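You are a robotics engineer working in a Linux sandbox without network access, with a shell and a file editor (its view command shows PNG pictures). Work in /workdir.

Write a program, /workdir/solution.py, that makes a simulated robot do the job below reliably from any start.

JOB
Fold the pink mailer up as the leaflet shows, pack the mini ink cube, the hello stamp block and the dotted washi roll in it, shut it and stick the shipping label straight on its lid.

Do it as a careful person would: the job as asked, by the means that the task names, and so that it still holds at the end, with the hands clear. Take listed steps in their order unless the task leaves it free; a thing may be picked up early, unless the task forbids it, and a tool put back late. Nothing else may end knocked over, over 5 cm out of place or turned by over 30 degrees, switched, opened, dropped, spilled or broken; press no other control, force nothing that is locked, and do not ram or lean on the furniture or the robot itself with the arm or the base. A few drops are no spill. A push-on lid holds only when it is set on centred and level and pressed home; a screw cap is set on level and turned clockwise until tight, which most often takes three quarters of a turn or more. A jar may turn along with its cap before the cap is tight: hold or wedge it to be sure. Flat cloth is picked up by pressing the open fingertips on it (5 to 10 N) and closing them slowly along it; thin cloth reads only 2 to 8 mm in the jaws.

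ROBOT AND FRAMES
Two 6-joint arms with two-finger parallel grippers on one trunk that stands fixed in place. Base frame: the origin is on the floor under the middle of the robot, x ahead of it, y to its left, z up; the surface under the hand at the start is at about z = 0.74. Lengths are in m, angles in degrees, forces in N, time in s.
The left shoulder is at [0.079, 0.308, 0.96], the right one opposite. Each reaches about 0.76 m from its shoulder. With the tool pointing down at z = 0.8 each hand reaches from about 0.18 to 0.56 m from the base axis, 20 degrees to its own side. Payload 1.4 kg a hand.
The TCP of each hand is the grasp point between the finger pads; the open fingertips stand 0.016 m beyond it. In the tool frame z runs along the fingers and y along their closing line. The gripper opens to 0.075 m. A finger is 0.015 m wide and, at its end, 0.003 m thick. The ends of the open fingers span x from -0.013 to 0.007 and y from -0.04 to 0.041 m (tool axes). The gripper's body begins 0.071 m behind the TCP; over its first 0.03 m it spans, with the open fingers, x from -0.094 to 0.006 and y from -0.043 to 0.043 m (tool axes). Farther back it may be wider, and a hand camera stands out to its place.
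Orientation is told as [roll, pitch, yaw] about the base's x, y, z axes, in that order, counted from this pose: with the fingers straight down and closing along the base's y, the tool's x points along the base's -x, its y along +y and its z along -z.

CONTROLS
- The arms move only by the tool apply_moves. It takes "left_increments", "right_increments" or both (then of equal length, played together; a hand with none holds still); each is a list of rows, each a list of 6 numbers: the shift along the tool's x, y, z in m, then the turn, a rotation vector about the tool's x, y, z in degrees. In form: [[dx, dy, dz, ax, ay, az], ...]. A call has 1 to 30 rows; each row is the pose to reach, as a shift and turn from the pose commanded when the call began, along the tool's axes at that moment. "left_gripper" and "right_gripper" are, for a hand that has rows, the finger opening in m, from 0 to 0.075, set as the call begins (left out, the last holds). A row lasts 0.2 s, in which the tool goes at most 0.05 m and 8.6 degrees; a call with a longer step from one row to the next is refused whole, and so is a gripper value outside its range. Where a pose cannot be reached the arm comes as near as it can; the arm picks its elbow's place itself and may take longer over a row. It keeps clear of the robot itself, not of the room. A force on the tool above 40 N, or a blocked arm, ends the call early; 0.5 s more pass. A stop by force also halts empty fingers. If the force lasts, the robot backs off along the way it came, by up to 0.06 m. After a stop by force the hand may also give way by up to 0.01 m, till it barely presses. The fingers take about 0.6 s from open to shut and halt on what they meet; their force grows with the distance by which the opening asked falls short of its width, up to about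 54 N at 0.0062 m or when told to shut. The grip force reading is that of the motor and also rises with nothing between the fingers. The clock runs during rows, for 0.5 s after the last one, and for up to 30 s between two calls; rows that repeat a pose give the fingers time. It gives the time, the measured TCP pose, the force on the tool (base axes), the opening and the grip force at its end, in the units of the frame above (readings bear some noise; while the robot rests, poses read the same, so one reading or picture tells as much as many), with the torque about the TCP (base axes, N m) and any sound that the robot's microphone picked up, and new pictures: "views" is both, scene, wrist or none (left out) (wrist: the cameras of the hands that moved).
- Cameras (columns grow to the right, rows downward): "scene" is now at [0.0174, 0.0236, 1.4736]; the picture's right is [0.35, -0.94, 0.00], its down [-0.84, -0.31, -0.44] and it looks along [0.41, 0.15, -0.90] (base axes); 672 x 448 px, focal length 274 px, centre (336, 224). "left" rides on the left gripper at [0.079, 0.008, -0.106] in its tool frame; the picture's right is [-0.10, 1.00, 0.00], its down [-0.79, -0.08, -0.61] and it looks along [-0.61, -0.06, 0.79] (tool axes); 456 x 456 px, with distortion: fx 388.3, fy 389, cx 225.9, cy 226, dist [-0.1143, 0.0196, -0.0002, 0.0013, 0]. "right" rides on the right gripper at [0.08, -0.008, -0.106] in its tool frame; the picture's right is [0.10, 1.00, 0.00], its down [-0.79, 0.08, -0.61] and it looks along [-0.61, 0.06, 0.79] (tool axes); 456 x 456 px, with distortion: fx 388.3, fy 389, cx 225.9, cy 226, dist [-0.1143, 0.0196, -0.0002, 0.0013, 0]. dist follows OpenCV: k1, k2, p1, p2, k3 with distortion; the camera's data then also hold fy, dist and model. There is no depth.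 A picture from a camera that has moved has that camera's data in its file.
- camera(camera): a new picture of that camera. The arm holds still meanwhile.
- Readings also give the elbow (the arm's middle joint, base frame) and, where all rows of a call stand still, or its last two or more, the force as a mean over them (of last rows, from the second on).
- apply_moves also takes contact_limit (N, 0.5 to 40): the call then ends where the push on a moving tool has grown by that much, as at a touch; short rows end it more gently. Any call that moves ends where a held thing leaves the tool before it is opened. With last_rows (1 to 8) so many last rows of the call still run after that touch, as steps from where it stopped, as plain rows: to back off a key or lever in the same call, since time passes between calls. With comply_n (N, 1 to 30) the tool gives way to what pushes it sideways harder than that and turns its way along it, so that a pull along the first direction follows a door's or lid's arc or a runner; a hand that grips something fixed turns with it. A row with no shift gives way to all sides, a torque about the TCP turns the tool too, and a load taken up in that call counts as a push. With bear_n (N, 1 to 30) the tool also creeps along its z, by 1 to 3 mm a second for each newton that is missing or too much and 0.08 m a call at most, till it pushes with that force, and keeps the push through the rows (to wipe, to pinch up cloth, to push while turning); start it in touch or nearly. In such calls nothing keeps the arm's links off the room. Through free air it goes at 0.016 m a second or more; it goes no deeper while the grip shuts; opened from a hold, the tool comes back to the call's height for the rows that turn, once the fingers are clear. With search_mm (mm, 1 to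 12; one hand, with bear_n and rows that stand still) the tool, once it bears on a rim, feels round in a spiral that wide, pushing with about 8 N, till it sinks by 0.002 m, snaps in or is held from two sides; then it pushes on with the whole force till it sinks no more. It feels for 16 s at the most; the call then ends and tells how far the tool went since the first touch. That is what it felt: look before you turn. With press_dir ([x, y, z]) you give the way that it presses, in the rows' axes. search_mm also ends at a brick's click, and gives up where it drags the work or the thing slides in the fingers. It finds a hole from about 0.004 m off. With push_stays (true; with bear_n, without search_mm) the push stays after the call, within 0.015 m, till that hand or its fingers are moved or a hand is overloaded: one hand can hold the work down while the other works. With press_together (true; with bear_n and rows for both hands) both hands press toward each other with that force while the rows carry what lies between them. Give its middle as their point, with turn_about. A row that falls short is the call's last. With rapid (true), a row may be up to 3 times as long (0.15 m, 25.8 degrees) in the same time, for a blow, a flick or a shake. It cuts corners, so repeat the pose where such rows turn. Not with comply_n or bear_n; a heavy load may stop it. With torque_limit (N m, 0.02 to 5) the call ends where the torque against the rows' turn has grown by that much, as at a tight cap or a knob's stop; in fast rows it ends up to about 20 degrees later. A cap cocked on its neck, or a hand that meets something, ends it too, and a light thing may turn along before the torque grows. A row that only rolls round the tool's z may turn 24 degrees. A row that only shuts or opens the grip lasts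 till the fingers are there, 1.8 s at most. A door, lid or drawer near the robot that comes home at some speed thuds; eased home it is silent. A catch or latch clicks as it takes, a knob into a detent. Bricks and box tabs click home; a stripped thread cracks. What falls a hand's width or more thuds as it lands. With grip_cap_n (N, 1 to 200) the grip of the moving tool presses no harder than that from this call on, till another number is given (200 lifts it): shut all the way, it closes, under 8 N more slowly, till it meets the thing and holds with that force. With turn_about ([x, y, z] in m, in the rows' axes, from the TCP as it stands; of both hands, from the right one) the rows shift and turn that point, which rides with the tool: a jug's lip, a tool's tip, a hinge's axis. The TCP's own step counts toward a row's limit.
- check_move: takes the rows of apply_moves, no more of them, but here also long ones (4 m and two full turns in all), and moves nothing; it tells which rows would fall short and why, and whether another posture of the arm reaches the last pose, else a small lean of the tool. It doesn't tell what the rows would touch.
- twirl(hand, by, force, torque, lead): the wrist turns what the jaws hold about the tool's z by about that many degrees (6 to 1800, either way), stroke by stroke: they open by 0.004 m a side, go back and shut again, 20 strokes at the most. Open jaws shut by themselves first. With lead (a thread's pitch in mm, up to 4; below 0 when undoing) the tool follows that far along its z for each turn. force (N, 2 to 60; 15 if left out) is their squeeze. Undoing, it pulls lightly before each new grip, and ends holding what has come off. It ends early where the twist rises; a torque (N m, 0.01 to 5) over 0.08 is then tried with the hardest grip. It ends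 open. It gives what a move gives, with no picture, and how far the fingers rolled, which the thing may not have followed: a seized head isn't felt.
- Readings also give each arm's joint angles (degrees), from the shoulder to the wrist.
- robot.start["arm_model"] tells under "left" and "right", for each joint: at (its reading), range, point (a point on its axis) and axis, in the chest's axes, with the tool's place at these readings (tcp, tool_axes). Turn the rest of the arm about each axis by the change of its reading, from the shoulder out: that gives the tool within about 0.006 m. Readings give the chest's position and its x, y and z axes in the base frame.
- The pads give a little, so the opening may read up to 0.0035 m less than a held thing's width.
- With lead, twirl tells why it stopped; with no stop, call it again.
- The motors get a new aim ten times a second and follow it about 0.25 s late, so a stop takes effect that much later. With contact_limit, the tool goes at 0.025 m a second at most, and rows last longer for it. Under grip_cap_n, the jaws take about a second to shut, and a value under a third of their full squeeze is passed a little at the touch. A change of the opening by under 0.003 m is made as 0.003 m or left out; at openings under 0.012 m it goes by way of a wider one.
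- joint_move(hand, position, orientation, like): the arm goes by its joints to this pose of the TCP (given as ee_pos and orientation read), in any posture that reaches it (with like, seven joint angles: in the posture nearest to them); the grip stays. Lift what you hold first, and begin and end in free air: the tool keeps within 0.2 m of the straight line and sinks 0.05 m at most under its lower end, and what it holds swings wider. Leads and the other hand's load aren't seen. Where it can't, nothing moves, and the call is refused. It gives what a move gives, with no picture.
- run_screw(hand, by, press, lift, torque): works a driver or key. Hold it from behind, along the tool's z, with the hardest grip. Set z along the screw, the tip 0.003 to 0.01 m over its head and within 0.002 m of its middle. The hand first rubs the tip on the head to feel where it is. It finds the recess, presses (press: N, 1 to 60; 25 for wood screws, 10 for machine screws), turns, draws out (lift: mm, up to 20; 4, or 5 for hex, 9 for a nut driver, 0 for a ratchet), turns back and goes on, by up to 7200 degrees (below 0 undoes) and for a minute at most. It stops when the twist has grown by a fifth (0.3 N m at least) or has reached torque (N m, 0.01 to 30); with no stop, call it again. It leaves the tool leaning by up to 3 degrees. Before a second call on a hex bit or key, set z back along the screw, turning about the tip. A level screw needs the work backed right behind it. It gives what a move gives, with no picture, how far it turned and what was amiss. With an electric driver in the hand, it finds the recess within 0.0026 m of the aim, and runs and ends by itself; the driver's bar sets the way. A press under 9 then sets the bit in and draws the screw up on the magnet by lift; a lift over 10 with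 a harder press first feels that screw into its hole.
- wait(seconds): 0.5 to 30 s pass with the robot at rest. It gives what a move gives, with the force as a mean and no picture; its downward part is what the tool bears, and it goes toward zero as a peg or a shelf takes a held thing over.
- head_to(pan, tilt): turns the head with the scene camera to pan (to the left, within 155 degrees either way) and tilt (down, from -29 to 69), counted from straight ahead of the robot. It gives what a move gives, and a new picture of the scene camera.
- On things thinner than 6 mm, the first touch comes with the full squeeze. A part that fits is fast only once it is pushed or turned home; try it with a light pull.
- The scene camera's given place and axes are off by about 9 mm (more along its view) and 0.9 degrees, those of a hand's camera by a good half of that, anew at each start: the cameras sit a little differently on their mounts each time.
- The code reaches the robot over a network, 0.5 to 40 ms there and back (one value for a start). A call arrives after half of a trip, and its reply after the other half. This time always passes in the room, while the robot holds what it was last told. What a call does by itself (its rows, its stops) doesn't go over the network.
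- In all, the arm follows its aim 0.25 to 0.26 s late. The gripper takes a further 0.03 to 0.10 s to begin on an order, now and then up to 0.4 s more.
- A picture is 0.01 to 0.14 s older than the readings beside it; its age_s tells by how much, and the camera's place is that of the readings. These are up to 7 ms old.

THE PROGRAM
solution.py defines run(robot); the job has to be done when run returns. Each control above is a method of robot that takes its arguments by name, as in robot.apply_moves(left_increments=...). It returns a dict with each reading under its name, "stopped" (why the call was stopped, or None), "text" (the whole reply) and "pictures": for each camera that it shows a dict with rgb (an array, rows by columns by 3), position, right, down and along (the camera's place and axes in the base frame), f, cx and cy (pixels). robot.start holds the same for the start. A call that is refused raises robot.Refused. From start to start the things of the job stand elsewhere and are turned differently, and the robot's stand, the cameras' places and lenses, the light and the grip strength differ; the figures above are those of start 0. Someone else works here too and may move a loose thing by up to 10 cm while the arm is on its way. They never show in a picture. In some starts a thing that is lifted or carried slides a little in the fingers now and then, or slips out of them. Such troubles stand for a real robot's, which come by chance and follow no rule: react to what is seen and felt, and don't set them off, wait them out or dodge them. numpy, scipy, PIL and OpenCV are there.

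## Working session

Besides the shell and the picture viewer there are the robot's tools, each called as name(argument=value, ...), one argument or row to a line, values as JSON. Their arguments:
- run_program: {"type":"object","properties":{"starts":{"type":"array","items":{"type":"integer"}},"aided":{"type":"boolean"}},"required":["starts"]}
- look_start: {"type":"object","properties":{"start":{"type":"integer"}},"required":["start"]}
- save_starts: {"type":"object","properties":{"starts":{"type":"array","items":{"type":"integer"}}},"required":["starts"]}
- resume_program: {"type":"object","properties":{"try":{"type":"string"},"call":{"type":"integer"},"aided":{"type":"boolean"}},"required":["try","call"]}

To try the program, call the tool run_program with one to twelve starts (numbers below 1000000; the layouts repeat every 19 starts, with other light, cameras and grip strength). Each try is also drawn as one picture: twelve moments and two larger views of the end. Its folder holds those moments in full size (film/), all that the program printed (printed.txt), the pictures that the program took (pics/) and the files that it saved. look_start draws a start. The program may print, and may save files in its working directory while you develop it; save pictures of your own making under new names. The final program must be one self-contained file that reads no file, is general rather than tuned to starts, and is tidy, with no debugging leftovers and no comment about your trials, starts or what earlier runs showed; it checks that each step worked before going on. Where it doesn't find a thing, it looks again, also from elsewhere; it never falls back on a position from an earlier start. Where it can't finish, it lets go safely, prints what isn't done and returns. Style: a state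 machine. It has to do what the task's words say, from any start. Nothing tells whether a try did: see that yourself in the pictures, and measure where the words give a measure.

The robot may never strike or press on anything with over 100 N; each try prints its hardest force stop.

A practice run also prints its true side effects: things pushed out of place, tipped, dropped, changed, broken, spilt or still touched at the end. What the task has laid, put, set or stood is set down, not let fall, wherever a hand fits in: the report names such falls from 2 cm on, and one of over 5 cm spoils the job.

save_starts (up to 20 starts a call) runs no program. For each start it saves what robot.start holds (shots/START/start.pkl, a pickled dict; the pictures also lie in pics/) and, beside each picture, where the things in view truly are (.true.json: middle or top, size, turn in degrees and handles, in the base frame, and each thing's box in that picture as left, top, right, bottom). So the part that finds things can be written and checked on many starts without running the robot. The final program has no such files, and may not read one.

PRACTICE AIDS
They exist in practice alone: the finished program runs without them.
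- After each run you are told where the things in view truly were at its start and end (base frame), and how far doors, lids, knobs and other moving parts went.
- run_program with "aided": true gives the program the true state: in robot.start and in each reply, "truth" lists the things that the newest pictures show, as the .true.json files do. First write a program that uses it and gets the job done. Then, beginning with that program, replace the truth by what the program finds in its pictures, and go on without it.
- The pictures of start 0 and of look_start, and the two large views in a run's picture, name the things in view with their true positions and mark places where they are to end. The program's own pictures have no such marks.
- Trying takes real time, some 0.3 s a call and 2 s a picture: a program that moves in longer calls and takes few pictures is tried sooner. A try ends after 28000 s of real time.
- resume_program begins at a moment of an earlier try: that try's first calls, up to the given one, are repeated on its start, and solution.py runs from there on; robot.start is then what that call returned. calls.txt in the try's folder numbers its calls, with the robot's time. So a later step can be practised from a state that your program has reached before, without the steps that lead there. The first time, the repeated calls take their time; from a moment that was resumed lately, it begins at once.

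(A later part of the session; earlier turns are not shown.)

```bash
cd /workdir && cat src/50_motion.py
```

```text
# ---------------------------------------------------------------------------------------------
# Moving the arms

JOINT_DRAG = vec(0.28, 0.68, 0.54, 0.36, 0.48, 0.38)  # degrees by which friction holds a joint back
JOINT_GIVE = np.degrees(1 / vec(80, 80, 80, 10, 10, 10))  # degrees per N m
ROW_TIME = 0.2


def in_steps(paths, shift, twist):
    """Splits the legs of equally long paths alike, so that no step is longer than given."""
    steps = {hand: [] for hand in paths}
    for leg in range(len(next(iter(paths.values()))) - 1):
        spans = np.array([apart(poses[leg], poses[leg + 1]) for poses in paths.values()])
        count = max(1, int(np.ceil((spans / (shift, twist)).max() - 0.05)))
        for hand, poses in paths.items():
            steps[hand] += [blend(poses[leg], poses[leg + 1], (k + 1) / count) for k in range(count)]
    return steps


def shortfall(complaint, poses):
    """How much of a move was left out, in mm and degrees. A row that falls short is the last one played."""
    told = re.search(r"row (\d+).*short by ([\d.]+) m and ([\d.]+) degrees", complaint)
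    if not told:
        return vec(np.inf, np.inf)
    rest = poses[int(told[1]) - 1:]
    return np.max([apart(rest[0], pose) for pose in rest], axis=0) + (1000 * float(told[2]), float(told[3]))


def tip_levers(hand, q):
    chain = Chain(hand, q)
    return chain.levers(chain.pose[:3, 3]) / 1000


def give_for(hand, q, push):
    """How far the joints are told to go beyond q for the sake of a push."""
    return tip_levers(hand, q) @ push * (JOINT_GIVE + JOINT_FLEX)


class Arm:
    """What one arm has been told."""

    def __init__(self, hand, reply):
        self.hand = hand
        self.goal = read_joints(reply, hand)
        self.command = read_pose(reply, hand)
        self.heading = np.zeros(6)
        self.trim = np.zeros(6)
        self.push = np.zeros(3)
        self.in_step = False

    def give(self):
        return give_for(self.hand, self.goal, self.push)


class Body:
    """Moves the fingertips along true paths, allowing for the arms' errors, friction and give."""

    def __init__(self, robot, tracker):
        self.robot, self.tracker, self.reply = robot, tracker, robot.start
        self.arms = {hand: Arm(hand, self.reply) for hand in HANDS}
        self.greens = dict.fromkeys((*HANDS, "scene"), MAT_COLOUR)
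        self.clicked = False

    # -- readings

    def note(self, reply):
        self.reply = reply
        self.clicked |= "click" in str(reply.get("heard"))

    def chain(self, hand, q):
        return true_chain(hand, q, self.tracker.errors(hand), self.arms[hand].heading[0])

    def torques(self, hand):
        arm = self.arms[hand]
        return (arm.goal + arm.give() - read_joints(self.reply, hand)) / JOINT_GIVE

    def force(self, hand):
        """What the fingertips exert, told from how far the soft joints are held back."""
        levers = tip_levers(hand, self.arms[hand].goal)
        return np.linalg.solve(levers.T * JOINT_GIVE @ levers, levers.T * JOINT_GIVE @ self.torques(hand))

    def joints(self, hand):
        return read_joints(self.reply, hand) - JOINT_FLEX * self.torques(hand)

    def pose(self, hand):
        """Where the hand is."""
        return self.chain(hand, self.joints(hand)).pose

    def goal(self, hand):
        """Where the hand was last sent."""
        return true_chain(hand, self.arms[hand].goal, self.tracker.errors(hand)).pose

    def gap(self, hand):
        return 1000 * self.reply[hand + "_finger_gap"]

    def view(self, name):
        picture = self.robot.camera(camera=name)["pictures"][name]
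        view = View(name, picture, {hand: self.joints(hand) for hand in HANDS},
                    {hand: self.arms[hand].heading[0] for hand in HANDS}, {hand: self.gap(hand) for hand in HANDS})
        self.greens[name] = view.balance(self.greens[name])
        self.tracker.aim(view)
        return view

    def joints_for(self, hand, pose):
        """The joint readings at which the hand truly has a pose, and their room to the limits.
        Where the wrist would be just past a limit, it stays inside and the hand leans a little instead."""
        asked, errors = pose, self.tracker.errors(hand)
        for _ in range(3):
            q, room = solve_arm(hand, asked)
            asked = Chain(hand, q).pose @ inverse(true_chain(hand, q, errors).pose) @ pose
        q, room = solve_arm(hand, asked)
        wrist = np.clip(q[3:], *(JOINT_RANGE[3:] + (3, -3)).T)
        if not 0 < np.abs(wrist - q[3:]).max() < 24:
            return q, room
        q[3:] = wrist
        for _ in range(5):
            chain = true_chain(hand, q, errors)
            levers = np.radians(chain.levers(chain.pose[:3, 3])[:3])
            q[:3] += levers @ np.linalg.solve(levers.T @ levers + 0.1 * np.eye(3), (pose - chain.pose)[:3, 3])
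        return solve_arm(hand, Chain(hand, q).pose)

    def reaching(self, hand, pose):
        q, room = self.joints_for(hand, pose)
        require(room >= 1, f"the {hand} hand cannot reach {pose[:3, 3].round()}")
        return q

    # -- commands

    def command_for(self, hand, q, push):
        """The pose to ask for, so that the joints come to q and the fingertips exert push."""
        arm = self.arms[hand]
        heading = np.clip(arm.heading + (q - arm.goal) / 0.06, -1, 1)
        arm.trim *= (1 - np.abs(heading - arm.heading) / 2) * np.exp(-np.abs(q - arm.goal) / 3)
        arm.goal, arm.heading, arm.push = q, heading, push
        lead = JOINT_DRAG * heading + arm.trim + arm.give()
        lead[0] += JOINT_PLAY[0] * heading[0]
        return Chain(hand, q + lead).pose

    def hindrance(self, commands):
        """Why the last call fell well short of these poses, if it did."""
        for hand, complaint in re.findall(r"(left|right) hand out of reach[^:\n]*:? ?(.*)", self.reply["text"]):
            self.arms[hand].in_step = False
            if hand in commands and (shortfall(complaint, commands[hand][:30]) > (8, 6)).any():
                return f"{hand} hand out of reach: {complaint}"
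        return None

    def send(self, commands, grips=None, **options):
        """Plays lists of commanded poses, one a row. Card that slides in the fingers only interrupts them, and so does
        one jolt to a hand that holds the mailer down, as from card that snaps into place."""
        to_tcp = frame(-TIP_BEYOND_TCP * EZ)
        holding = [hand for hand, arm in self.arms.items() if hand not in commands and norm(arm.push) > 10]
        excuses = 6 * ["left the tool"] + [f"({hand} hand): the force" for hand in holding]
        while len(next(iter(commands.values()))):
            commands = in_steps({hand: [self.arms[hand].command] + poses for hand, poses in commands.items()}, 46, 8)
            arguments = dict(options)
            for hand, poses in commands.items():
                back = inverse(self.arms[hand].command @ to_tcp)
                steps = [back @ pose @ to_tcp for pose in poses[:30]]
                arguments[hand + "_increments"] = [[*(step[:3, 3] / 1000).tolist(), *rotvec_of(step[:3, :3]).tolist()]
                                                   for step in steps]
                if hand in (grips or {}):
                    arguments[hand + "_gripper"] = float(np.clip(grips[hand], 0, OPEN)) / 1000
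            try:
                self.note(self.robot.apply_moves(**arguments))
                problem = self.reply["stopped"] or self.hindrance(commands)
            except self.robot.Refused as refusal:
                problem = str(refusal)
            excuse = problem and next((words for words in excuses if words in problem), None)
            if excuse:
                excuses.remove(excuse)
                done = int(re.search(r"row (\d+)", problem + " row 1").group(1)) - 1
                for hand, arm in self.arms.items():
                    commands.setdefault(hand, [arm.command] * len(poses))
                    arm.command = read_pose(self.reply, hand)
            elif problem:
                for hand in HANDS if self.reply["stopped"] else commands:
                    self.arms[hand] = Arm(hand, self.reply)
                raise Trouble(f"a move was cut short ({problem})")
            else:
                done = 30
                for hand, poses in commands.items():
                    self.arms[hand].command = poses[:30][-1]
            commands = {hand: poses[done:] for hand, poses in commands.items()}

    def play(self, joint_paths, pushes=None, grips=None, **options):
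        """Plays joint paths together; a hand's push changes evenly to its new value."""
        count = max(len(path) for path in joint_paths.values())
        commands = {}
        for hand, path in joint_paths.items():
            path = list(path) + [path[-1]] * (count - len(path))
            push = np.asarray((pushes or {}).get(hand, np.zeros(3)), float)
            if push.ndim == 1:
                old = self.arms[hand].push
                push = [old + (push - old) * min(1.0, (k + 1) / min(count, 2)) for k in range(count)]
            commands[hand] = [self.command_for(hand, q, push[min(k, len(push) - 1)]) for k, q in enumerate(path)]
        self.send(commands, grips, **options)

    def move(self, hand, *poses, speed=60.0, push=(0, 0, 0), gap=None, **options):
        """Leads a hand straight through poses."""
        steps = in_steps({hand: [self.goal(hand), *poses]}, speed * ROW_TIME, min(6.0, speed / 8))[hand]
        self.play({hand: [self.reaching(hand, pose) for pose in steps]}, {hand: push},
                  None if gap is None else {hand: gap}, **options)

    def grip(self, hand, gap, **options):
        """Sets the fingers' opening and waits for them."""
        self.send({hand: [self.arms[hand].command] * 2}, {hand: gap}, **options)

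    def settle(self, hand):
        """Trims the command until a free hand is where it was sent."""
        for _ in range(3):
            if apart(self.pose(hand), self.goal(hand))[0] <= 0.7:
                return
            arm = self.arms[hand]
            miss = arm.goal - read_joints(self.reply, hand)
            miss[0] += JOINT_PLAY[0] * arm.heading[0]
            turned_back = (miss * arm.heading < 0) & (np.abs(miss) > 0.08)
            arm.trim = np.where(turned_back, 0, arm.trim + miss)
            arm.heading = np.where(turned_back, np.sign(miss), arm.heading)
            self.play({hand: [arm.goal]})

    def get_in_step(self, hand):
        """Makes the commanded pose known again by naming it outright. Needs free air."""
        pose = read_pose(self.reply, hand)
        position = (place(pose, -TIP_BEYOND_TCP * EZ) + MAT_HEIGHT * EZ) / 1000
        try:
            self.note(self.robot.joint_move(hand=hand, position=position.tolist(),
                                            orientation=list(self.reply[hand + "_orientation"]),
                                            like=self.reply[hand + "_joint angles"]))
        except self.robot.Refused:
            return
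        self.arms[hand] = Arm(hand, self.reply)
        self.arms[hand].command, self.arms[hand].in_step = pose, True

    def swing(self, targets, grips=None, speed=130.0):
        """Takes free hands to poses by turning their joints evenly."""
        ends, count = {}, 1
        for hand, pose in targets.items():
            if not self.arms[hand].in_step:
                self.get_in_step(hand)
            ends[hand] = self.reaching(hand, pose)
            poses = [Chain(hand, q).pose for q in np.linspace(self.arms[hand].goal, ends[hand], 9)]
            spans = np.array([apart(a, b) for a, b in zip(poses, poses[1:])])
            count = max(count, int(np.ceil(8 * (spans / (speed * ROW_TIME, 6.5)).max())))
        shares = np.r_[np.arange(1, count), count - 0.4, count - 0.1, count] / count
        self.play({hand: self.arms[hand].goal + np.outer(shares, q - self.arms[hand].goal) for hand, q in ends.items()},
                  grips=grips)
```

```bash
cd /workdir && cat src/55_hand.py
```

```text
# ---------------------------------------------------------------------------------------------
# Keeping clear of the room

FEEDER = ((-16, 106), (-60, 60), (0, 74))  # in the label's frame
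LEAFLET_FOOT, LEAFLET_SLOPE = 235.0, 0.535  # it leans back behind the mat
BOOTH_WALLS = 574.0  # to either side of the mat's middle
BASE_MARGIN = 13.0  # how far from its base the robot keeps the pose that is asked for


class Room:
    """Where things are, and whether an arm can go among them."""

    def __init__(self, body):
        self.body, self.tracker = body, body.tracker
        self.mat = None
        self.load = None  # the hand that holds an item, the item, and the pose in which it was taken
        self.label = Thing("shipping label", "white", (75, 50, 75), 180, ground=["black"])
        self.items = [Item("washi roll", "purple", (41, 41, 17), 15, 17, berth=(26, 3), lean=45),
                      Item("ink cube", "teal", (42, 42, 18), 90, 9, berth=(-20, 28), lean=26),
                      Item("stamp block", "tan", (52, 34, 19), 180, 15, berth=(-16, -33), lean=28)]
        self.base = skin([lattice(*BASE_PLATE)], 16)
        self.walls, self.fixed, self.parked = None, None, {}
        self.shyness = 0  # extra distance from the robot's base

    def find_mat(self):
        view = self.body.view("scene")
        self.mat = find_mat(view, self.tracker.evidence(view, "green"))
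        self.furnish()
        return view

    def furnish(self):
        """Takes note of the walls, the leaflet and whatever else stands behind the mat, and of the label's feeder."""
        leaflet = [(LEAFLET_FOOT + LEAFLET_SLOPE * (z + 9) + x, y, z)
                   for x, y, z in lattice((0, 2), (-215, 215), (0, 258))]
        walls = [lattice((-700, 460), side * (BOOTH_WALLS + vec(0, 1)), (0, 520)) for side in (1, -1)]
        self.walls = skin([place(self.mat, wall) for wall in walls], 16)
        lumps = [place(self.mat, lump) for lump in (leaflet, lattice((280, 282), (-520, 520), (0, 110)))]
        if self.label.pose is not None:
            lumps.append(place(self.label.pose, lattice(*FEEDER)))
        self.fixed = np.vstack([self.walls, skin(lumps + [lattice(*BASE_PLATE + self.shyness * vec(-1, 1))], 16)])
        for hand in HANDS:
            poses = [stance((270, y * SIDE[hand], 200), 180) for y in range(450, 200, -15)]
            self.parked[hand] = next((pose for pose in poses if self.allows(
                hand, [pose, shifted(pose, 20 * SIDE[hand] * EY)], OPEN, self.fixed, 25)), poses[-1])

    def keep_from_base(self, shyness):
        if shyness != self.shyness and self.mat is not None:
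            self.shyness = shyness
            self.furnish()

    def other_arm(self, hand):
        other = OTHER[hand]
        return skin(arm_lumps(other, self.body.chain(other, self.body.joints(other)), self.body.gap(other)), 20)

    def obstacles(self, hand, but=None):
        """Points on everything except one thing and the hand's own arm."""
        things = [thing.points() for thing in (*self.items, self.label) if thing.pose is not None and thing is not but]
        return np.vstack([self.fixed, card_points(self.tracker.panels()), self.other_arm(hand), *things])

    def room_at(self, hand, joints, gap, points, enough=-np.inf):
        """The least clearance from the points and the mat over a list of joint angles, as far as it is enough."""
        least, corners = np.inf, hand_shape(hand, round(gap))[2]
        for q in joints:
            chain = self.body.chain(hand, q)
            least = min(least, clearance(hand, chain, gap, points), place(chain.pose, corners)[:, 2].min() + 3)
            if least < enough:
                break
        return least

    def asked(self, hand, pose, push=(0, 0, 0)):
        """The arm as it is told to be for a pose and a push. This is what the robot keeps clear of itself."""
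        q = self.body.joints_for(hand, pose)[0]
        return Chain(hand, q + give_for(hand, q, push))

    def allows(self, hand, poses, gap, points, margin=5.0, from_base=2.0):
        """Whether the hand reaches the poses, keeps a margin from the points there, and may be told to go there."""
        if min(solve_arm(hand, pose)[1] for pose in poses) < 0:
            return False
        joints, spare = zip(*(self.body.joints_for(hand, pose) for pose in poses))
        return (min(spare) > 4 and self.room_at(hand, joints, gap, points, margin) >= margin
                and all(clearance(hand, Chain(hand, q), gap, self.base) > from_base for q in joints))

    def travel(self, hand, pose, gap):
        """Takes a free hand to a pose by the first of several ways that keeps clear of everything."""
        start, points = self.body.goal(hand), self.obstacles(hand)
        ways, outward = [[start, pose]], SIDE[hand] * EY
        detours = ((20, 0), (60, 0), (20, 60), (60, 60), (110, 0), (110, 70), (40, 140), (110, 140), (180, 70))
        for level, (rise, aside) in itertools.product(sorted((start[2, 3], pose[2, 3]), reverse=True), detours):
            first, last = (shifted(end, aside * outward + max(level + rise - end[2, 3], 0) * EZ) for end in ways[0])
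            ways += [[start, last, pose], [start, first, pose], [start, first, last, pose]]
        ways += [[start, shifted(start, 50 * EZ), self.parked[hand], shifted(pose, aside * outward + 70 * EZ), pose]
                 for aside in (0, 70)]
        ends = [self.body.joints_for(hand, end)[0] for end in (start, pose)]
        wanted, best, chosen = min(14.0, self.room_at(hand, ends, gap, points)) - 2, -np.inf, None
        for way in itertools.takewhile(lambda _: best < wanted, ways):
            joints, spare = zip(*(self.body.joints_for(hand, stop) for stop in way))
            if min(spare[1:]) >= 1:
                path = np.vstack([np.linspace(a, b, int(np.abs((a - b) * (2, 2, 2, 1, 1, 0.7)).max() / 4) + 3)[1:]
                                  for a, b in zip(joints, joints[1:])])
                room = self.room_at(hand, path, gap, points, best)
                if room > best:
                    best, chosen = room, way
        require(best > min(wanted, 4) - 3, f"the {hand} hand finds no free way")
        for stop in chosen[1:]:
            self.body.swing({hand: stop}, {hand: gap})

    def park(self, hand):
        self.travel(hand, self.parked[hand], OPEN)

    def vantage(self, hand, target, camera_side, lean, towards, distance):
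        """Brings a hand's camera to look at a point, if there is room for that. Returns the picture or None."""
        rotation = stance(target, SIDE[hand] * camera_side, (lean, SIDE[hand] * towards))
        pose = rotation @ frame(-place(CAMERA_MOUNT[hand], distance * EZ))
        at_shoulder = norm((pose @ CAMERA_MOUNT[hand])[:3, 3] - SHOULDER[hand]) < 110
        if at_shoulder or not self.allows(hand, [pose], OPEN, self.obstacles(hand), 24):
            return None
        self.travel(hand, pose, OPEN)
        return self.body.view(hand)

    def sees(self, thing, view):
        if view is None:
            return False
        hidden = self.tracker.robot_mask(view)
        if thing is not self.label:
            hidden = np.maximum(hidden, view.mask_of([place(self.label.pose, lattice((-45, 106), *FEEDER[1:]))], 2))
        found = thing.find(view, hidden, self.mat)
        if found and PANELS["floor"].covers(place(inverse(self.tracker.box), [thing.pose[:3, 3]]))[0]:
            thing.find(view, hidden, self.mat, CARD)
        return found

    def search(self, thing):
        """Finds a thing with the scene camera, or else by looking over the mat with the hands' cameras."""
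        view = self.body.view("scene")
        if self.sees(thing, view):
            return
        for hand in HANDS:
            self.park(hand)
        view = self.body.view("scene")
        if self.sees(thing, view):
            return
        spots = place(self.mat, lattice((-130, 10, 150), (-320, -160, 0, 160, 320), [thing.height]))
        hidden = view.read(cv2.blur(1 - view.tinted("green") - view.tinted("pink"), (45, 45)), spots)
        moved = 0 if thing.pose is None else norm(spots - thing.pose[:3, 3])
        for spot in spots[np.argsort(moved / 200 - hidden)]:
            hand = "left" if spot[1] > 0 else "right"
            home = SIDE[hand] * atan2(*(SHOULDER[hand] - spot)[1::-1])
            bearings = [(home + side, -18, home + side) for side in (0, -90, 60)]
            bearings += [(home, 12, home), (90, 30, -40), (90, 25, 0)]
            views = (self.vantage(hand, spot, *bearing, 270) for bearing in bearings)
            if self.sees(thing, next((view for view in views if view), None)):
                return
        raise Trouble(f"the {thing.name} is nowhere to be seen")

    def look(self, hands=HANDS, bent=None):
        """Fits the mailer to new pictures. bent gives the likely angles of the creases that were just worked."""
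        tracker = self.tracker
        views = [self.body.view(name) for name in (*hands, "scene")]
        tracker.loosen(4, 2.5)
        for crease, angle in (bent or {}).items():
            tracker.expect(crease, angle, 6)
        state, cover = tracker.state, tracker.cover
        for reach, twist in ((0, 0), (30, 20), (130, 60), (130, 180)):
            tracker.state, tracker.cover = state.copy(), cover.copy()
            if reach:
                tracker.aim(views[-1])
                tracker.find_box(views[-1], plan_of(tracker.box), reach, twist)
                if "back" not in tracker.locked and tracker.angles["back"] > 45:
                    tracker.find_angle(views, "back")
            for crease in bent or {}:
                tracker.find_angle(views, crease)
            if reach or tracker.misfit(views[-1]) < 0.08:
                tracker.update(views)
                if tracker.agreement() > 0.55:
                    return views
        tracker.state, tracker.cover = state, cover
        raise Trouble("the mailer does not look as expected")


class Hand:
    """A hand at work on the mailer. Poses and pushes are told in the mailer's frame as for the left hand;
    the right hand mirrors them."""

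    def __init__(self, name, room):
        self.name, self.room, self.body, self.tracker = name, room, room.body, room.tracker
        self.mirror = np.diag([1.0, SIDE[name], 1.0, 1.0])
        self.holds, self.at_work = None, False

    def axes(self):
        return (self.tracker.box @ self.mirror)[:3, :3]

    def world(self, pose):
        return self.tracker.box @ self.mirror @ pose @ self.mirror

    def local(self, pose):
        return self.mirror @ inverse(self.tracker.box) @ pose @ self.mirror

    def here(self):
        return self.local(self.body.goal(self.name))

    def miss(self):
        """By how much the fingertips are off where they were sent."""
        return (self.local(self.body.pose(self.name)) - self.here())[:3, 3]

    def gap(self):
        return self.body.gap(self.name)

    def angle(self, crease):
        return self.tracker.angles[f"{self.name} {crease}"]

    def expect(self, angles):
        for crease, angle in angles.items():
            self.tracker.expect(f"{self.name} {crease}", angle, 4)

    def roomiest(self, poses, gap, force):
        """The first of the poses for pressing down that is well clear of the joints' limits, the room and the other
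        arm, or else the clearest."""
        name, other, body = self.name, OTHER[self.name], self.body
        other_arm, other_chain = self.room.other_arm(name), body.chain(other, body.joints(other))
        points = np.vstack([self.room.fixed, other_arm])

        def room(pose):
            q, spare = body.joints_for(name, self.world(pose))
            asked = self.room.asked(name, self.world(pose), -force * EZ)
            *elbow, upper_arm = arm_lumps(name, asked, gap)[-3:]
            return min(17, spare, clearance(name, body.chain(name, q), gap, points),
                       clearance(name, asked, gap, self.room.base) - BASE_MARGIN,
                       clearance(name, asked, gap, other_arm) + 8,
                       clearance(other, other_chain, body.gap(other), skin(elbow, 20)) - 12,
                       clearance(other, other_chain, body.gap(other), skin([upper_arm], 20)))

        return max(poses, key=room)

    def off_the_base(self, pose, push=(0, 0, 0)):
        """A pose in the world, with the hand leant forward if it would come near the robot's base."""
        def is_clear(pose):
            return clearance(self.name, self.room.asked(self.name, pose, push), 0, self.room.base) > BASE_MARGIN + 1

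        return next(filter(is_clear, (tipped(pose, tilt * EY) for tilt in range(7))), pose)

    def off_the_walls(self, pose):
        """The pose, with the hand more upright if its wrist would come near a side wall of the booth."""
        def room(pose):
            chain = self.body.chain(self.name, self.body.joints_for(self.name, self.world(pose))[0])
            return min(16, clearance(self.name, chain, 0, self.room.walls))

        return max((tipped(pose, tilt * EX) for tilt in (0, 6, 12, 18)), key=room)

    def travel(self, pose, gap=0):
        self.let_go()
        self.room.travel(self.name, self.off_the_base(self.world(pose)), gap)
        self.at_work = False

    def park(self):
        self.travel(self.local(self.room.parked[self.name]), OPEN)

    def approach(self, pose, gap=0):
        """Goes to a pose near the mailer and looks from there; follows if the mailer has been moved."""
        for _ in range(3):
            self.travel(pose, gap)
            self.room.look([self.name])
            if apart(self.here(), pose)[0] < 8:
                return
        raise Trouble("the mailer does not stay in its place")

    def go(self, *poses, push=(0, 0, 0), **options):
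        self.at_work, push = True, np.array(push, float) @ self.axes().T
        poses = map(self.off_the_base, map(self.world, poses), np.resize(push, (len(poses), 3)))
        self.body.move(self.name, *poses, push=push, **options)

    def by(self, *shift, **options):
        self.go(shifted(self.here(), vec(*shift)), **options)

    def stroke(self, poses, pushes, speed=60.0, **options):
        """Goes through poses, each with its own push."""
        last, was = self.here(), self.body.arms[self.name].push @ self.axes()
        rows, forces = [], []
        for pose, push in zip(poses, np.array(pushes, float)):
            steps = in_steps({self.name: [last, pose]}, speed * ROW_TIME, 6)[self.name]
            rows += steps
            forces += list(np.linspace(was, push, len(steps) + 1)[1:])
            last, was = pose, push
        self.go(*rows, push=forces, speed=1.5 * speed, **options)

    def settle(self):
        self.body.settle(self.name)

    def pinch(self, force, **options):
        self.body.grip(self.name, 0, grip_cap_n=force, **options)

    def dwell(self, seconds):
        self.body.note(self.body.robot.wait(seconds=seconds))

    def let_go(self):
        """Ends a hold and lifts the hand off."""
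        if self.holds:
            pinching, self.holds = self.holds == "pinch", None
            self.go(self.here())
            if pinching:
                self.go(self.here(), gap=30, grip_cap_n=200)
            self.by(0, 0, 45 if pinching else 20)
            self.body.arms[self.name].in_step = False

    def back_off(self):
        """Draws the hand out from wherever a failed step has left it."""
        caught = self.at_work and not self.holds
        self.let_go()
        self.at_work, here = False, self.body.pose(self.name)
        self.body.move(self.name, here)
        if caught or norm(card_points(self.tracker.panels()) - here[:3, 3]).min() < 25:
            ways = [shifted(here @ frame((up - 48) * EZ), up * EZ) for up in (0, 24, 48)]
            free = (way for way in ways if self.room.allows(self.name, [way], self.gap(), self.room.fixed))
            self.body.move(self.name, next(free, ways[-1]), speed=40)
        self.body.arms[self.name].in_step = False

    def stand_by(self):
        """Waits beside the mailer, with the camera on it."""
        self.travel(stance((0, 225, 125), 90, (20, 90)), OPEN)
```

```bash
cd /workdir && sed -n 1,330p src/60_job.py
```

```text
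# ---------------------------------------------------------------------------------------------
# Sliding the blank to where both hands can work on it

BLANK_MIDDLE = frame((38, 0, 0))
FINGER_SPOTS = np.array([(-28, 204, 0), (-28, -204, 0), (-76, 135, 0), (214, 76, 0)])  # where fingers touch the mat
WRIST_SPOTS = np.array([(250, 225, 130), (250, -225, 130), (285, 225, 130)])  # how far out the wrists swing
CAMERA_SPOTS = lattice([-170], (-140, 140), [0])  # how near the robot the hands' cameras come


def work_place(room, angles, slack=18):
    """Where the mailer should lie with such folds. That is where it lies now, unless it does worse there by slack.
    The last of the fingers' and of the wrists' spots belong to raising the lid."""
    hand, raised = leading_hand(room), angles.get("back", 0) > 10
    fingers, wrists = (spots[:-1 if raised else None] * (1, SIDE[hand], 1) for spots in (FINGER_SPOTS, WRIST_SPOTS))
    bulk = np.vstack([card_points(folded(np.eye(4), angles), ["flap"])[::3], wrists])
    to_mat, (_, mat_y, mat_yaw) = inverse(room.mat), plan_of(room.mat)

    def worth(plans):
        x, y, yaw = plans.T
        ahead, aside, up = place(to_mat, spread_out(bulk, plans)).T
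        middle = place(inverse(room.label.pose), spread_out(BLANK_MIDDLE[None, :3, 3], plans))[:, 0]
        nearest = spread_out(CAMERA_SPOTS, plans)[..., 0].min(axis=1)
        lacks = {"leaflet": np.minimum(ahead - LEAFLET_SLOPE * up - LEAFLET_FOOT, 250 - np.abs(aside)).max(axis=0) + 14,
                 "mat": (np.abs(place(to_mat, spread_out(fingers, plans))[..., :2]) - MAT).max(axis=(1, 2)) + 10,
                 "feeder": 250 - norm(middle - np.clip(middle, *np.transpose(FEEDER))),
                 "base": np.maximum((180 - nearest) / 2, 2 * raised * (178 - nearest)),
                 "reach": norm(spread_out(fingers, plans)[:, -1] - SHOULDER[hand]) - 595,
                 "walls": np.abs(place(to_mat, plans * (1, 1, 0))[:, 1]) + 390 - BOOTH_WALLS}
        return -(4 * np.maximum(list(lacks.values()), 0).sum(axis=0) + 2 * np.abs(wrap(yaw - mat_yaw / 5))
                 + 0.6 * np.abs(x - 359) + 0.2 * np.abs(y - mat_y - 10) + 0.5 * np.maximum(np.abs(y) - 70, 0))

    now = plan_of(room.tracker.box)
    best = best_plan(worth, vec(350, 0, mat_yaw / 5), 160, 4, 0, 1)
    return lying(*(now if np.diff(worth(np.array([now, best])))[0] < slack else best))


def leading_hand(room):
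    """The hand that begins the folding: the left one, unless the mat lies far to the right."""
    return "left" if room.mat[1, 3] > -110 else "right"


def in_slot(slot, camera_side, tilt, y=76.7, z=0.8, cant=6):
    """One tip of the open fingers in a slot of the floor, the other a little above the card."""
    finger = 30 * slot * (1 if camera_side else -1)
    return stance((0, slot * y, z + 6 * sin(abs(tilt))), camera_side, (tilt, camera_side + 180), (cant, 90 * slot),
                  at=(0, finger, 0))


def feel_into_slot(room, hand, hook):
    """Slides a fingertip over the slot until it drops in, and returns the push that keeps it there.
    It goes towards the shoulder: the other way, friction wedges the soft arm into the card."""
    body, tracker = room.body, room.tracker
    outward = unit((tracker.box @ (hook(80) - hook(70)))[:3, 3])
    way = np.sign(outward @ (SHOULDER[hand] - (tracker.box @ hook())[:3, 3]))
    first, last, middle = 76 + way * vec(-5, 12, 3)
    for _ in range(2):
        room.travel(hand, tracker.box @ hook(first, 25), 60)
        room.look([hand])
        if apart(body.goal(hand), tracker.box @ hook(first, 25))[0] < 8:
            break
    body.move(hand, tracker.box @ hook(first, 6), speed=40)
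    body.settle(hand)
    body.move(hand, tracker.box @ hook(first, 2), push=-1.5 * EZ)
    down = (np.clip(0.7 * (body.pose(hand)[2, 3] - body.goal(hand)[2, 3]), -1, 3) - 2.2) * EZ
    body.move(hand, tracker.box @ hook(last, 1), speed=10, push=0.7 * way * outward + down + 0.7 * EZ)
    body.move(hand, *(tracker.box @ shifted(hook(middle), x * EX) for x in (6, -6, 0)), speed=20, push=down)
    return down


def drag(room, goal):
    """Takes the blank along by a slot, as far towards the goal as one hand can."""
    body, tracker = room.body, room.tracker
    stops = [tracker.box @ BLANK_MIDDLE, goal @ BLANK_MIDDLE]
    if apart(*stops)[1] > 25:
        stops[1:1] = [frame(stops[1][:3, 3] + (-12, 8, 0), stop[:3, :3]) for stop in stops]
    path = [stop @ inverse(BLANK_MIDDLE) for stop in stops[:1] + in_steps({"blank": stops}, 25, 12)["blank"]]
    reached, ease, hand, hook = 1, np.inf, None, None
    for name in sorted(HANDS, key=lambda name: -SIDE[name] * goal[1, 3]):
        points = room.obstacles(name)
        points = points[points[:, 2] > 6]
        for tilt, camera_side, slot in itertools.product((0, 9, 18, -14), (180, 0), (SIDE[name], -SIDE[name])):
            hooked = functools.partial(in_slot, slot, camera_side, tilt)
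            spare = min(14, *(body.joints_for(name, tracker.box @ hooked(y, z))[1] for y in (70, 82) for z in (1, 25)))
            clear = (spare > 4 and room.allows(name, [stop @ hooked(z=8)], 60, points, 8) for stop in path)
            count = len(list(itertools.takewhile(bool, clear)))
            if (count, spare) > (reached, ease):
                reached, ease, hand, hook = count, spare, name, hooked
    require(hand, "no hand can take the mailer along")
    down = feel_into_slot(room, hand, hook)
    aim = end = path[reached - 1]
    body.move(hand, *(stop @ hook() for stop in path[:reached]), speed=45, push=down)
    for _ in range(4):
        tracker.put_box(*plan_of(end), 20, 15)
        room.look([hand])
        lost = apart(body.pose(hand), tracker.box @ hook())[0] > 18
        if lost or norm(vec(*apart(end, tracker.box)) / (4, 1.5)) < 1:
            break
        aim = blend(tracker.box, end, 0.9) @ inverse(tracker.box) @ aim
        if body.joints_for(hand, aim @ hook())[1] < 2:
            break
        body.move(hand, aim @ hook(), speed=25, push=down)
    eased = lying(*plan_of(body.pose(hand) @ inverse(hook())))
    body.move(hand, *(eased @ hook(77.5, z, cant) for z, cant in ((1, 6), (3, 0), (14, -10), (36, -10))), speed=40)


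# ---------------------------------------------------------------------------------------------
# Carrying the things to pack

GRIP_ON_ITEMS = 14.0
LEANS = (10, -12, 35, -28)


def gap_for(item):
    return 2 * item.half[1] + 18


def is_packed(item, box):
    return (np.abs(place(inverse(box), item.pose[:3, 3])[:2]) < (42, 66)).all()


def in_the_way(item, spot, box):
    """Whether an item at a spot lies where the card or the hands pass low during the folding."""
    local = np.abs(place(inverse(box), spot)[:2] - [(-20, 0), (100, 0)])
    return norm(np.maximum(local - [(70, 240), (215, 212)], 0)).min() < item.radius


def grasps(room, hand, item, pose, leans, points):
    """The grasps, as (side, lean), with which a hand can take or leave an item that has a pose."""
    sides = sorted(range(0, 360, item.symmetry), key=lambda side: abs(wrap(plan_of(pose)[2] + side)))
    for lean, side in itertools.product(leans, sides):
        grasp = pose @ item.grasp(side, lean)
        if all(room.allows(hand, [shifted(grasp, up * EZ)], gap, points, 8, from_base=8)
               for up, gap in ((4, gap_for(item)), (36, OPEN))):
            yield side, lean


def can_carry(room, hand, item, stops, points):
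    return room.allows(hand, in_steps({hand: stops}, 40, 20)[hand], 2 * item.half[1], points, 5, from_base=11)


def hand_beside(box, spot):
    return "left" if place(inverse(box), spot)[1] > 0 else "right"


def way_into_box(box, hand, item):
    """The hand's poses that bring a held item from beside the mailer, past its lid, to just above its place in it."""
    x, y, _ = item.berth[:3, 3]
    high = min(x - 3, 17)
    stops = [(max(high, -8), 175 * SIDE[hand], 28), (high, 125 * SIDE[hand], 70), (high, y, 70),
             (x - 4, y, 26), (x - 3, y, 14), (x, y, CARD + 4)]
    return [box @ frame(stop) @ item.grasp(0, item.lean) for stop in stops]


def packing_grasp(room, hand, item, pose, box, points):
    """A grasp with which an item that has this pose can go straight into the mailer, or None."""
    for grasp in grasps(room, hand, item, pose, [item.lean], points):
        lifted = shifted(pose @ item.grasp(*grasp), 28 * EZ)
        if can_carry(room, hand, item, [lifted, way_into_box(box, hand, item)[0]], points):
            return grasp
    return None


def free_spots(room, item, box, for_folding):
    """Where on the mat an item could be left. Roomy places that are near it and away from the robot come first."""
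    card = card_points(room.tracker.panels())

    def elbow_room(spot):
        return min(norm(spot - thing.pose[:3, 3]) - item.radius - thing.radius
                   for thing in room.items if thing is not item)

    def cost(spot):
        return norm(spot - item.pose[:3, 3]) + 2 * max(0, 400 - spot[0]) + 12 * max(0, 24 - elbow_room(spot))

    spots = [spot for spot in place(room.mat, lattice(range(-170, 171, 20), range(-372, 373, 12), [0]))
             if not (for_folding and in_the_way(item, spot + 8 * unit(box[:3, 3] - spot), box))
             and norm(card - spot).min() > item.radius + 15 and elbow_room(spot) > 4]
    return sorted(spots, key=cost)[:120:3]


def parking(room, item, box, spots):
    """A hand, a grasp and a free pose to which they can bring an item, best one fit to pack it from; or None."""
    points = {hand: room.obstacles(hand, item) for hand in HANDS}
    picks = {hand: list(grasps(room, hand, item, item.pose, LEANS, points[hand])) for hand in HANDS}
    yaws = (0, -45, 45, 90)[:1 + item.symmetry // 60]
    for (packable, twist), spot, yaw in itertools.product(((True, 120), (False, 175)), spots, yaws):
        pose, hand = lying(*spot[:2], yaw), hand_beside(box, spot)
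        if not picks[hand] or packable and not packing_grasp(room, hand, item, pose, box, points[hand]):
            continue
        for (side, lean), pick in itertools.product(grasps(room, hand, item, pose, LEANS, points[hand]), picks[hand]):
            stops = [shifted(stop, 25 * EZ) for stop in (item.pose @ item.grasp(*pick), pose @ item.grasp(side, lean))]
            if pick[1] == lean and apart(*stops)[1] < twist and can_carry(room, hand, item, stops, points[hand]):
                return hand, pick, pose @ lying(0, 0, side - pick[0])
    return None


def tugging(room, item, spots):
    """A hand, its pose round an item that allows no proper grasp, and a free way along the mat."""
    here = item.pose[:3, 3]
    for hand in sorted(HANDS, key=lambda hand: -SIDE[hand] * here[1]):
        points = room.obstacles(hand, item)
        low = points[points[:, 2] < item.height + 5, None, :2]
        ways = [way for way in (unit(spot - here) * np.clip(norm(spot - here), 50, 110) for spot in spots)
                if norm(low - (here + np.outer((0.5, 0.75, 1), way))[:, :2]).min() > item.radius]
        headings = sorted(range(-180, 180, 15), key=abs)
        for way, short, lean, heading in itertools.product(ways[::15], (0, 6, 12), (10, -12, -32), headings):
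            pose = lying(*here[:2], heading) @ frame(short * EX) @ item.grasp(0, lean)
            stops = [shifted(pose, 4 * EZ), shifted(pose, way + 4 * EZ), pose @ frame(-45 * EZ)]
            if room.allows(hand, stops, OPEN, points, 7):
                return hand, pose, way
    raise Trouble(f"there is no way to put the {item.name} aside")


def pick(room, hand, item, grasp):
    """Takes hold of an item, after looking once more where it is. Returns by how much the hand is off the grasp."""
    body = room.body
    planned = item.pose @ item.grasp(*grasp)
    room.travel(hand, shifted(planned, 36 * EZ), OPEN)
    require(room.sees(item, body.view(hand)), f"the {item.name} is not where it was")
    pose = min((item.pose @ item.grasp(side, grasp[1]) for side in range(0, 360, item.symmetry)),
               key=lambda pose: apart(pose, planned)[1])
    if item.symmetry < 90:
        pose[:3, :3] = planned[:3, :3]
    require((np.array(apart(pose, planned)) < (14, 12)).all(), f"the {item.name} has been moved")
    body.move(hand, shifted(pose, 22 * EZ), gap=gap_for(item))
    body.move(hand, pose, speed=40)
    body.settle(hand)
    body.grip(hand, 0, grip_cap_n=GRIP_ON_ITEMS)
    room.load, miss = (hand, item, pose), place(inverse(pose), body.pose(hand)[:3, 3])
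    carry(room, shifted(pose, 8 * EZ))
    return frame(miss * (1, 0, 1))


def carry(room, *poses, speed=70.0):
    hand, item, _ = room.load
    for pose in poses:
        room.body.move(hand, pose, speed=speed)
        require(is_held(room), f"the {item.name} is not in the fingers")


def is_held(room):
    hand, item, _ = room.load
    return abs(room.body.gap(hand) - 2 * item.half[1]) < 6


def put_down(room, rise):
    """Lowers the held item the last 4 mm, until it stands, and leaves it."""
    (hand, item, _), body = room.load, room.body
    body.settle(hand)
    pose = shifted(body.goal(hand), -4 * EZ)
    body.move(hand, pose, speed=20, push=-1.5 * EZ)
    body.move(hand, pose)
    body.grip(hand, 2 * item.half[1] + 7)
    room.load = None
    body.move(hand, shifted(pose, 22 * EZ), speed=40)
    body.move(hand, shifted(pose, rise))
    body.arms[hand].in_step = False


def open_and_rise(room):
    hand, room.load = room.load[0], None
    room.body.grip(hand, min(room.body.gap(hand) + 12, OPEN))
    room.body.move(hand, shifted(room.body.goal(hand), 40 * EZ))
    room.body.arms[hand].in_step = False


def put_back(room):
    """Returns the item to where it was taken, if it is still in the fingers."""
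    hand, _, home = room.load
    if is_held(room):
        here = room.body.pose(hand)
        height = max(here[2, 3], 85 if apart(here, home)[0] > 60 else 0, home[2, 3] + 4)
        carry(room, *(shifted(pose, (height - pose[2, 3]) * EZ) for pose in (here, home)), shifted(home, 4 * EZ))
        put_down(room, 40 * EZ)
    else:
        open_and_rise(room)


def tug(room, item, hand, pose, way):
    """Catches an item between the wide open fingers, however it is turned, and draws it along the mat."""
    body, was = room.body, item.pose[:3, 3]
    room.travel(hand, pose @ frame(-45 * EZ), OPEN)
    room.sees(item, body.view(hand))
    require(norm(item.pose[:3, 3] - was) < 14, f"the {item.name} has been moved")
    pose = shifted(pose, pose[:3, 1] * (pose[:3, 1] @ (item.pose[:3, 3] - was)))
    body.move(hand, pose, speed=40)
    body.grip(hand, 0, grip_cap_n=GRIP_ON_ITEMS)
    room.load = hand, item, pose
    body.move(hand, shifted(pose, way), speed=50)
    open_and_rise(room)
    return shifted(item.pose, way)


def transfer(room, item, hand, grasp, pose):
    pick(room, hand, item, grasp)
    start, end = room.body.goal(hand), pose @ item.grasp(*grasp)
    line = np.linspace(item.pose[:3, 3], pose[:3, 3], 20)
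    crowded = any(norm(line - thing.pose[:3, 3]).min() < 85 for thing in room.items if thing is not item)
    rise = 25 if crowded else 9
    carry(room, shifted(start, (rise - 8) * EZ), shifted(end, rise * EZ), shifted(end, 4 * EZ))
    put_down(room, 40 * EZ)
    return pose


def put_aside(room, item, box, for_folding):
    spots = free_spots(room, item, box, for_folding)
    plan = parking(room, item, box, spots)
    bring, (hand, *how) = (transfer, plan) if plan else (tug, tugging(room, item, spots))
    item.pose = bring(room, item, hand, *how)
    room.body.grip(hand, OPEN)
    require(room.sees(item, room.body.view(hand)), f"the {item.name} is not where it was put")


# ---------------------------------------------------------------------------------------------
# The label. It is pinched by the end that overhangs its feeder and then stands out flat from the fingers.

LABEL_FREE = 58.0
LABEL_PLACE = vec(0, -20, 56)  # its middle on the shut lid


def label_grip(point, camera_side, heading, pitch=50, gap=0):
    """Fingers pointing ahead and down, one above the other, the camera to the left (1) or right (-1)."""
    z, x = vec(*polar(heading), 0), camera_side * vec(*polar(heading + 90), 0)
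    return frame(point, turn(pitch * EY) @ np.array([x, cross(z, x), z]).T) @ frame((0, -camera_side * gap / 2, 0))


def laying(style, slope, up=0, back=0, gap=0):
    """The hand's pose when the label's far end is on the lid and the rest slopes up to the fingers."""
    way = vec(*(LABEL_FREE * (1 - cos(slope)) - back) * polar(style[1]), LABEL_FREE * sin(slope) + up)
    return label_grip(LABEL_PLACE - 20 * EX + way, *style, gap=gap)
```

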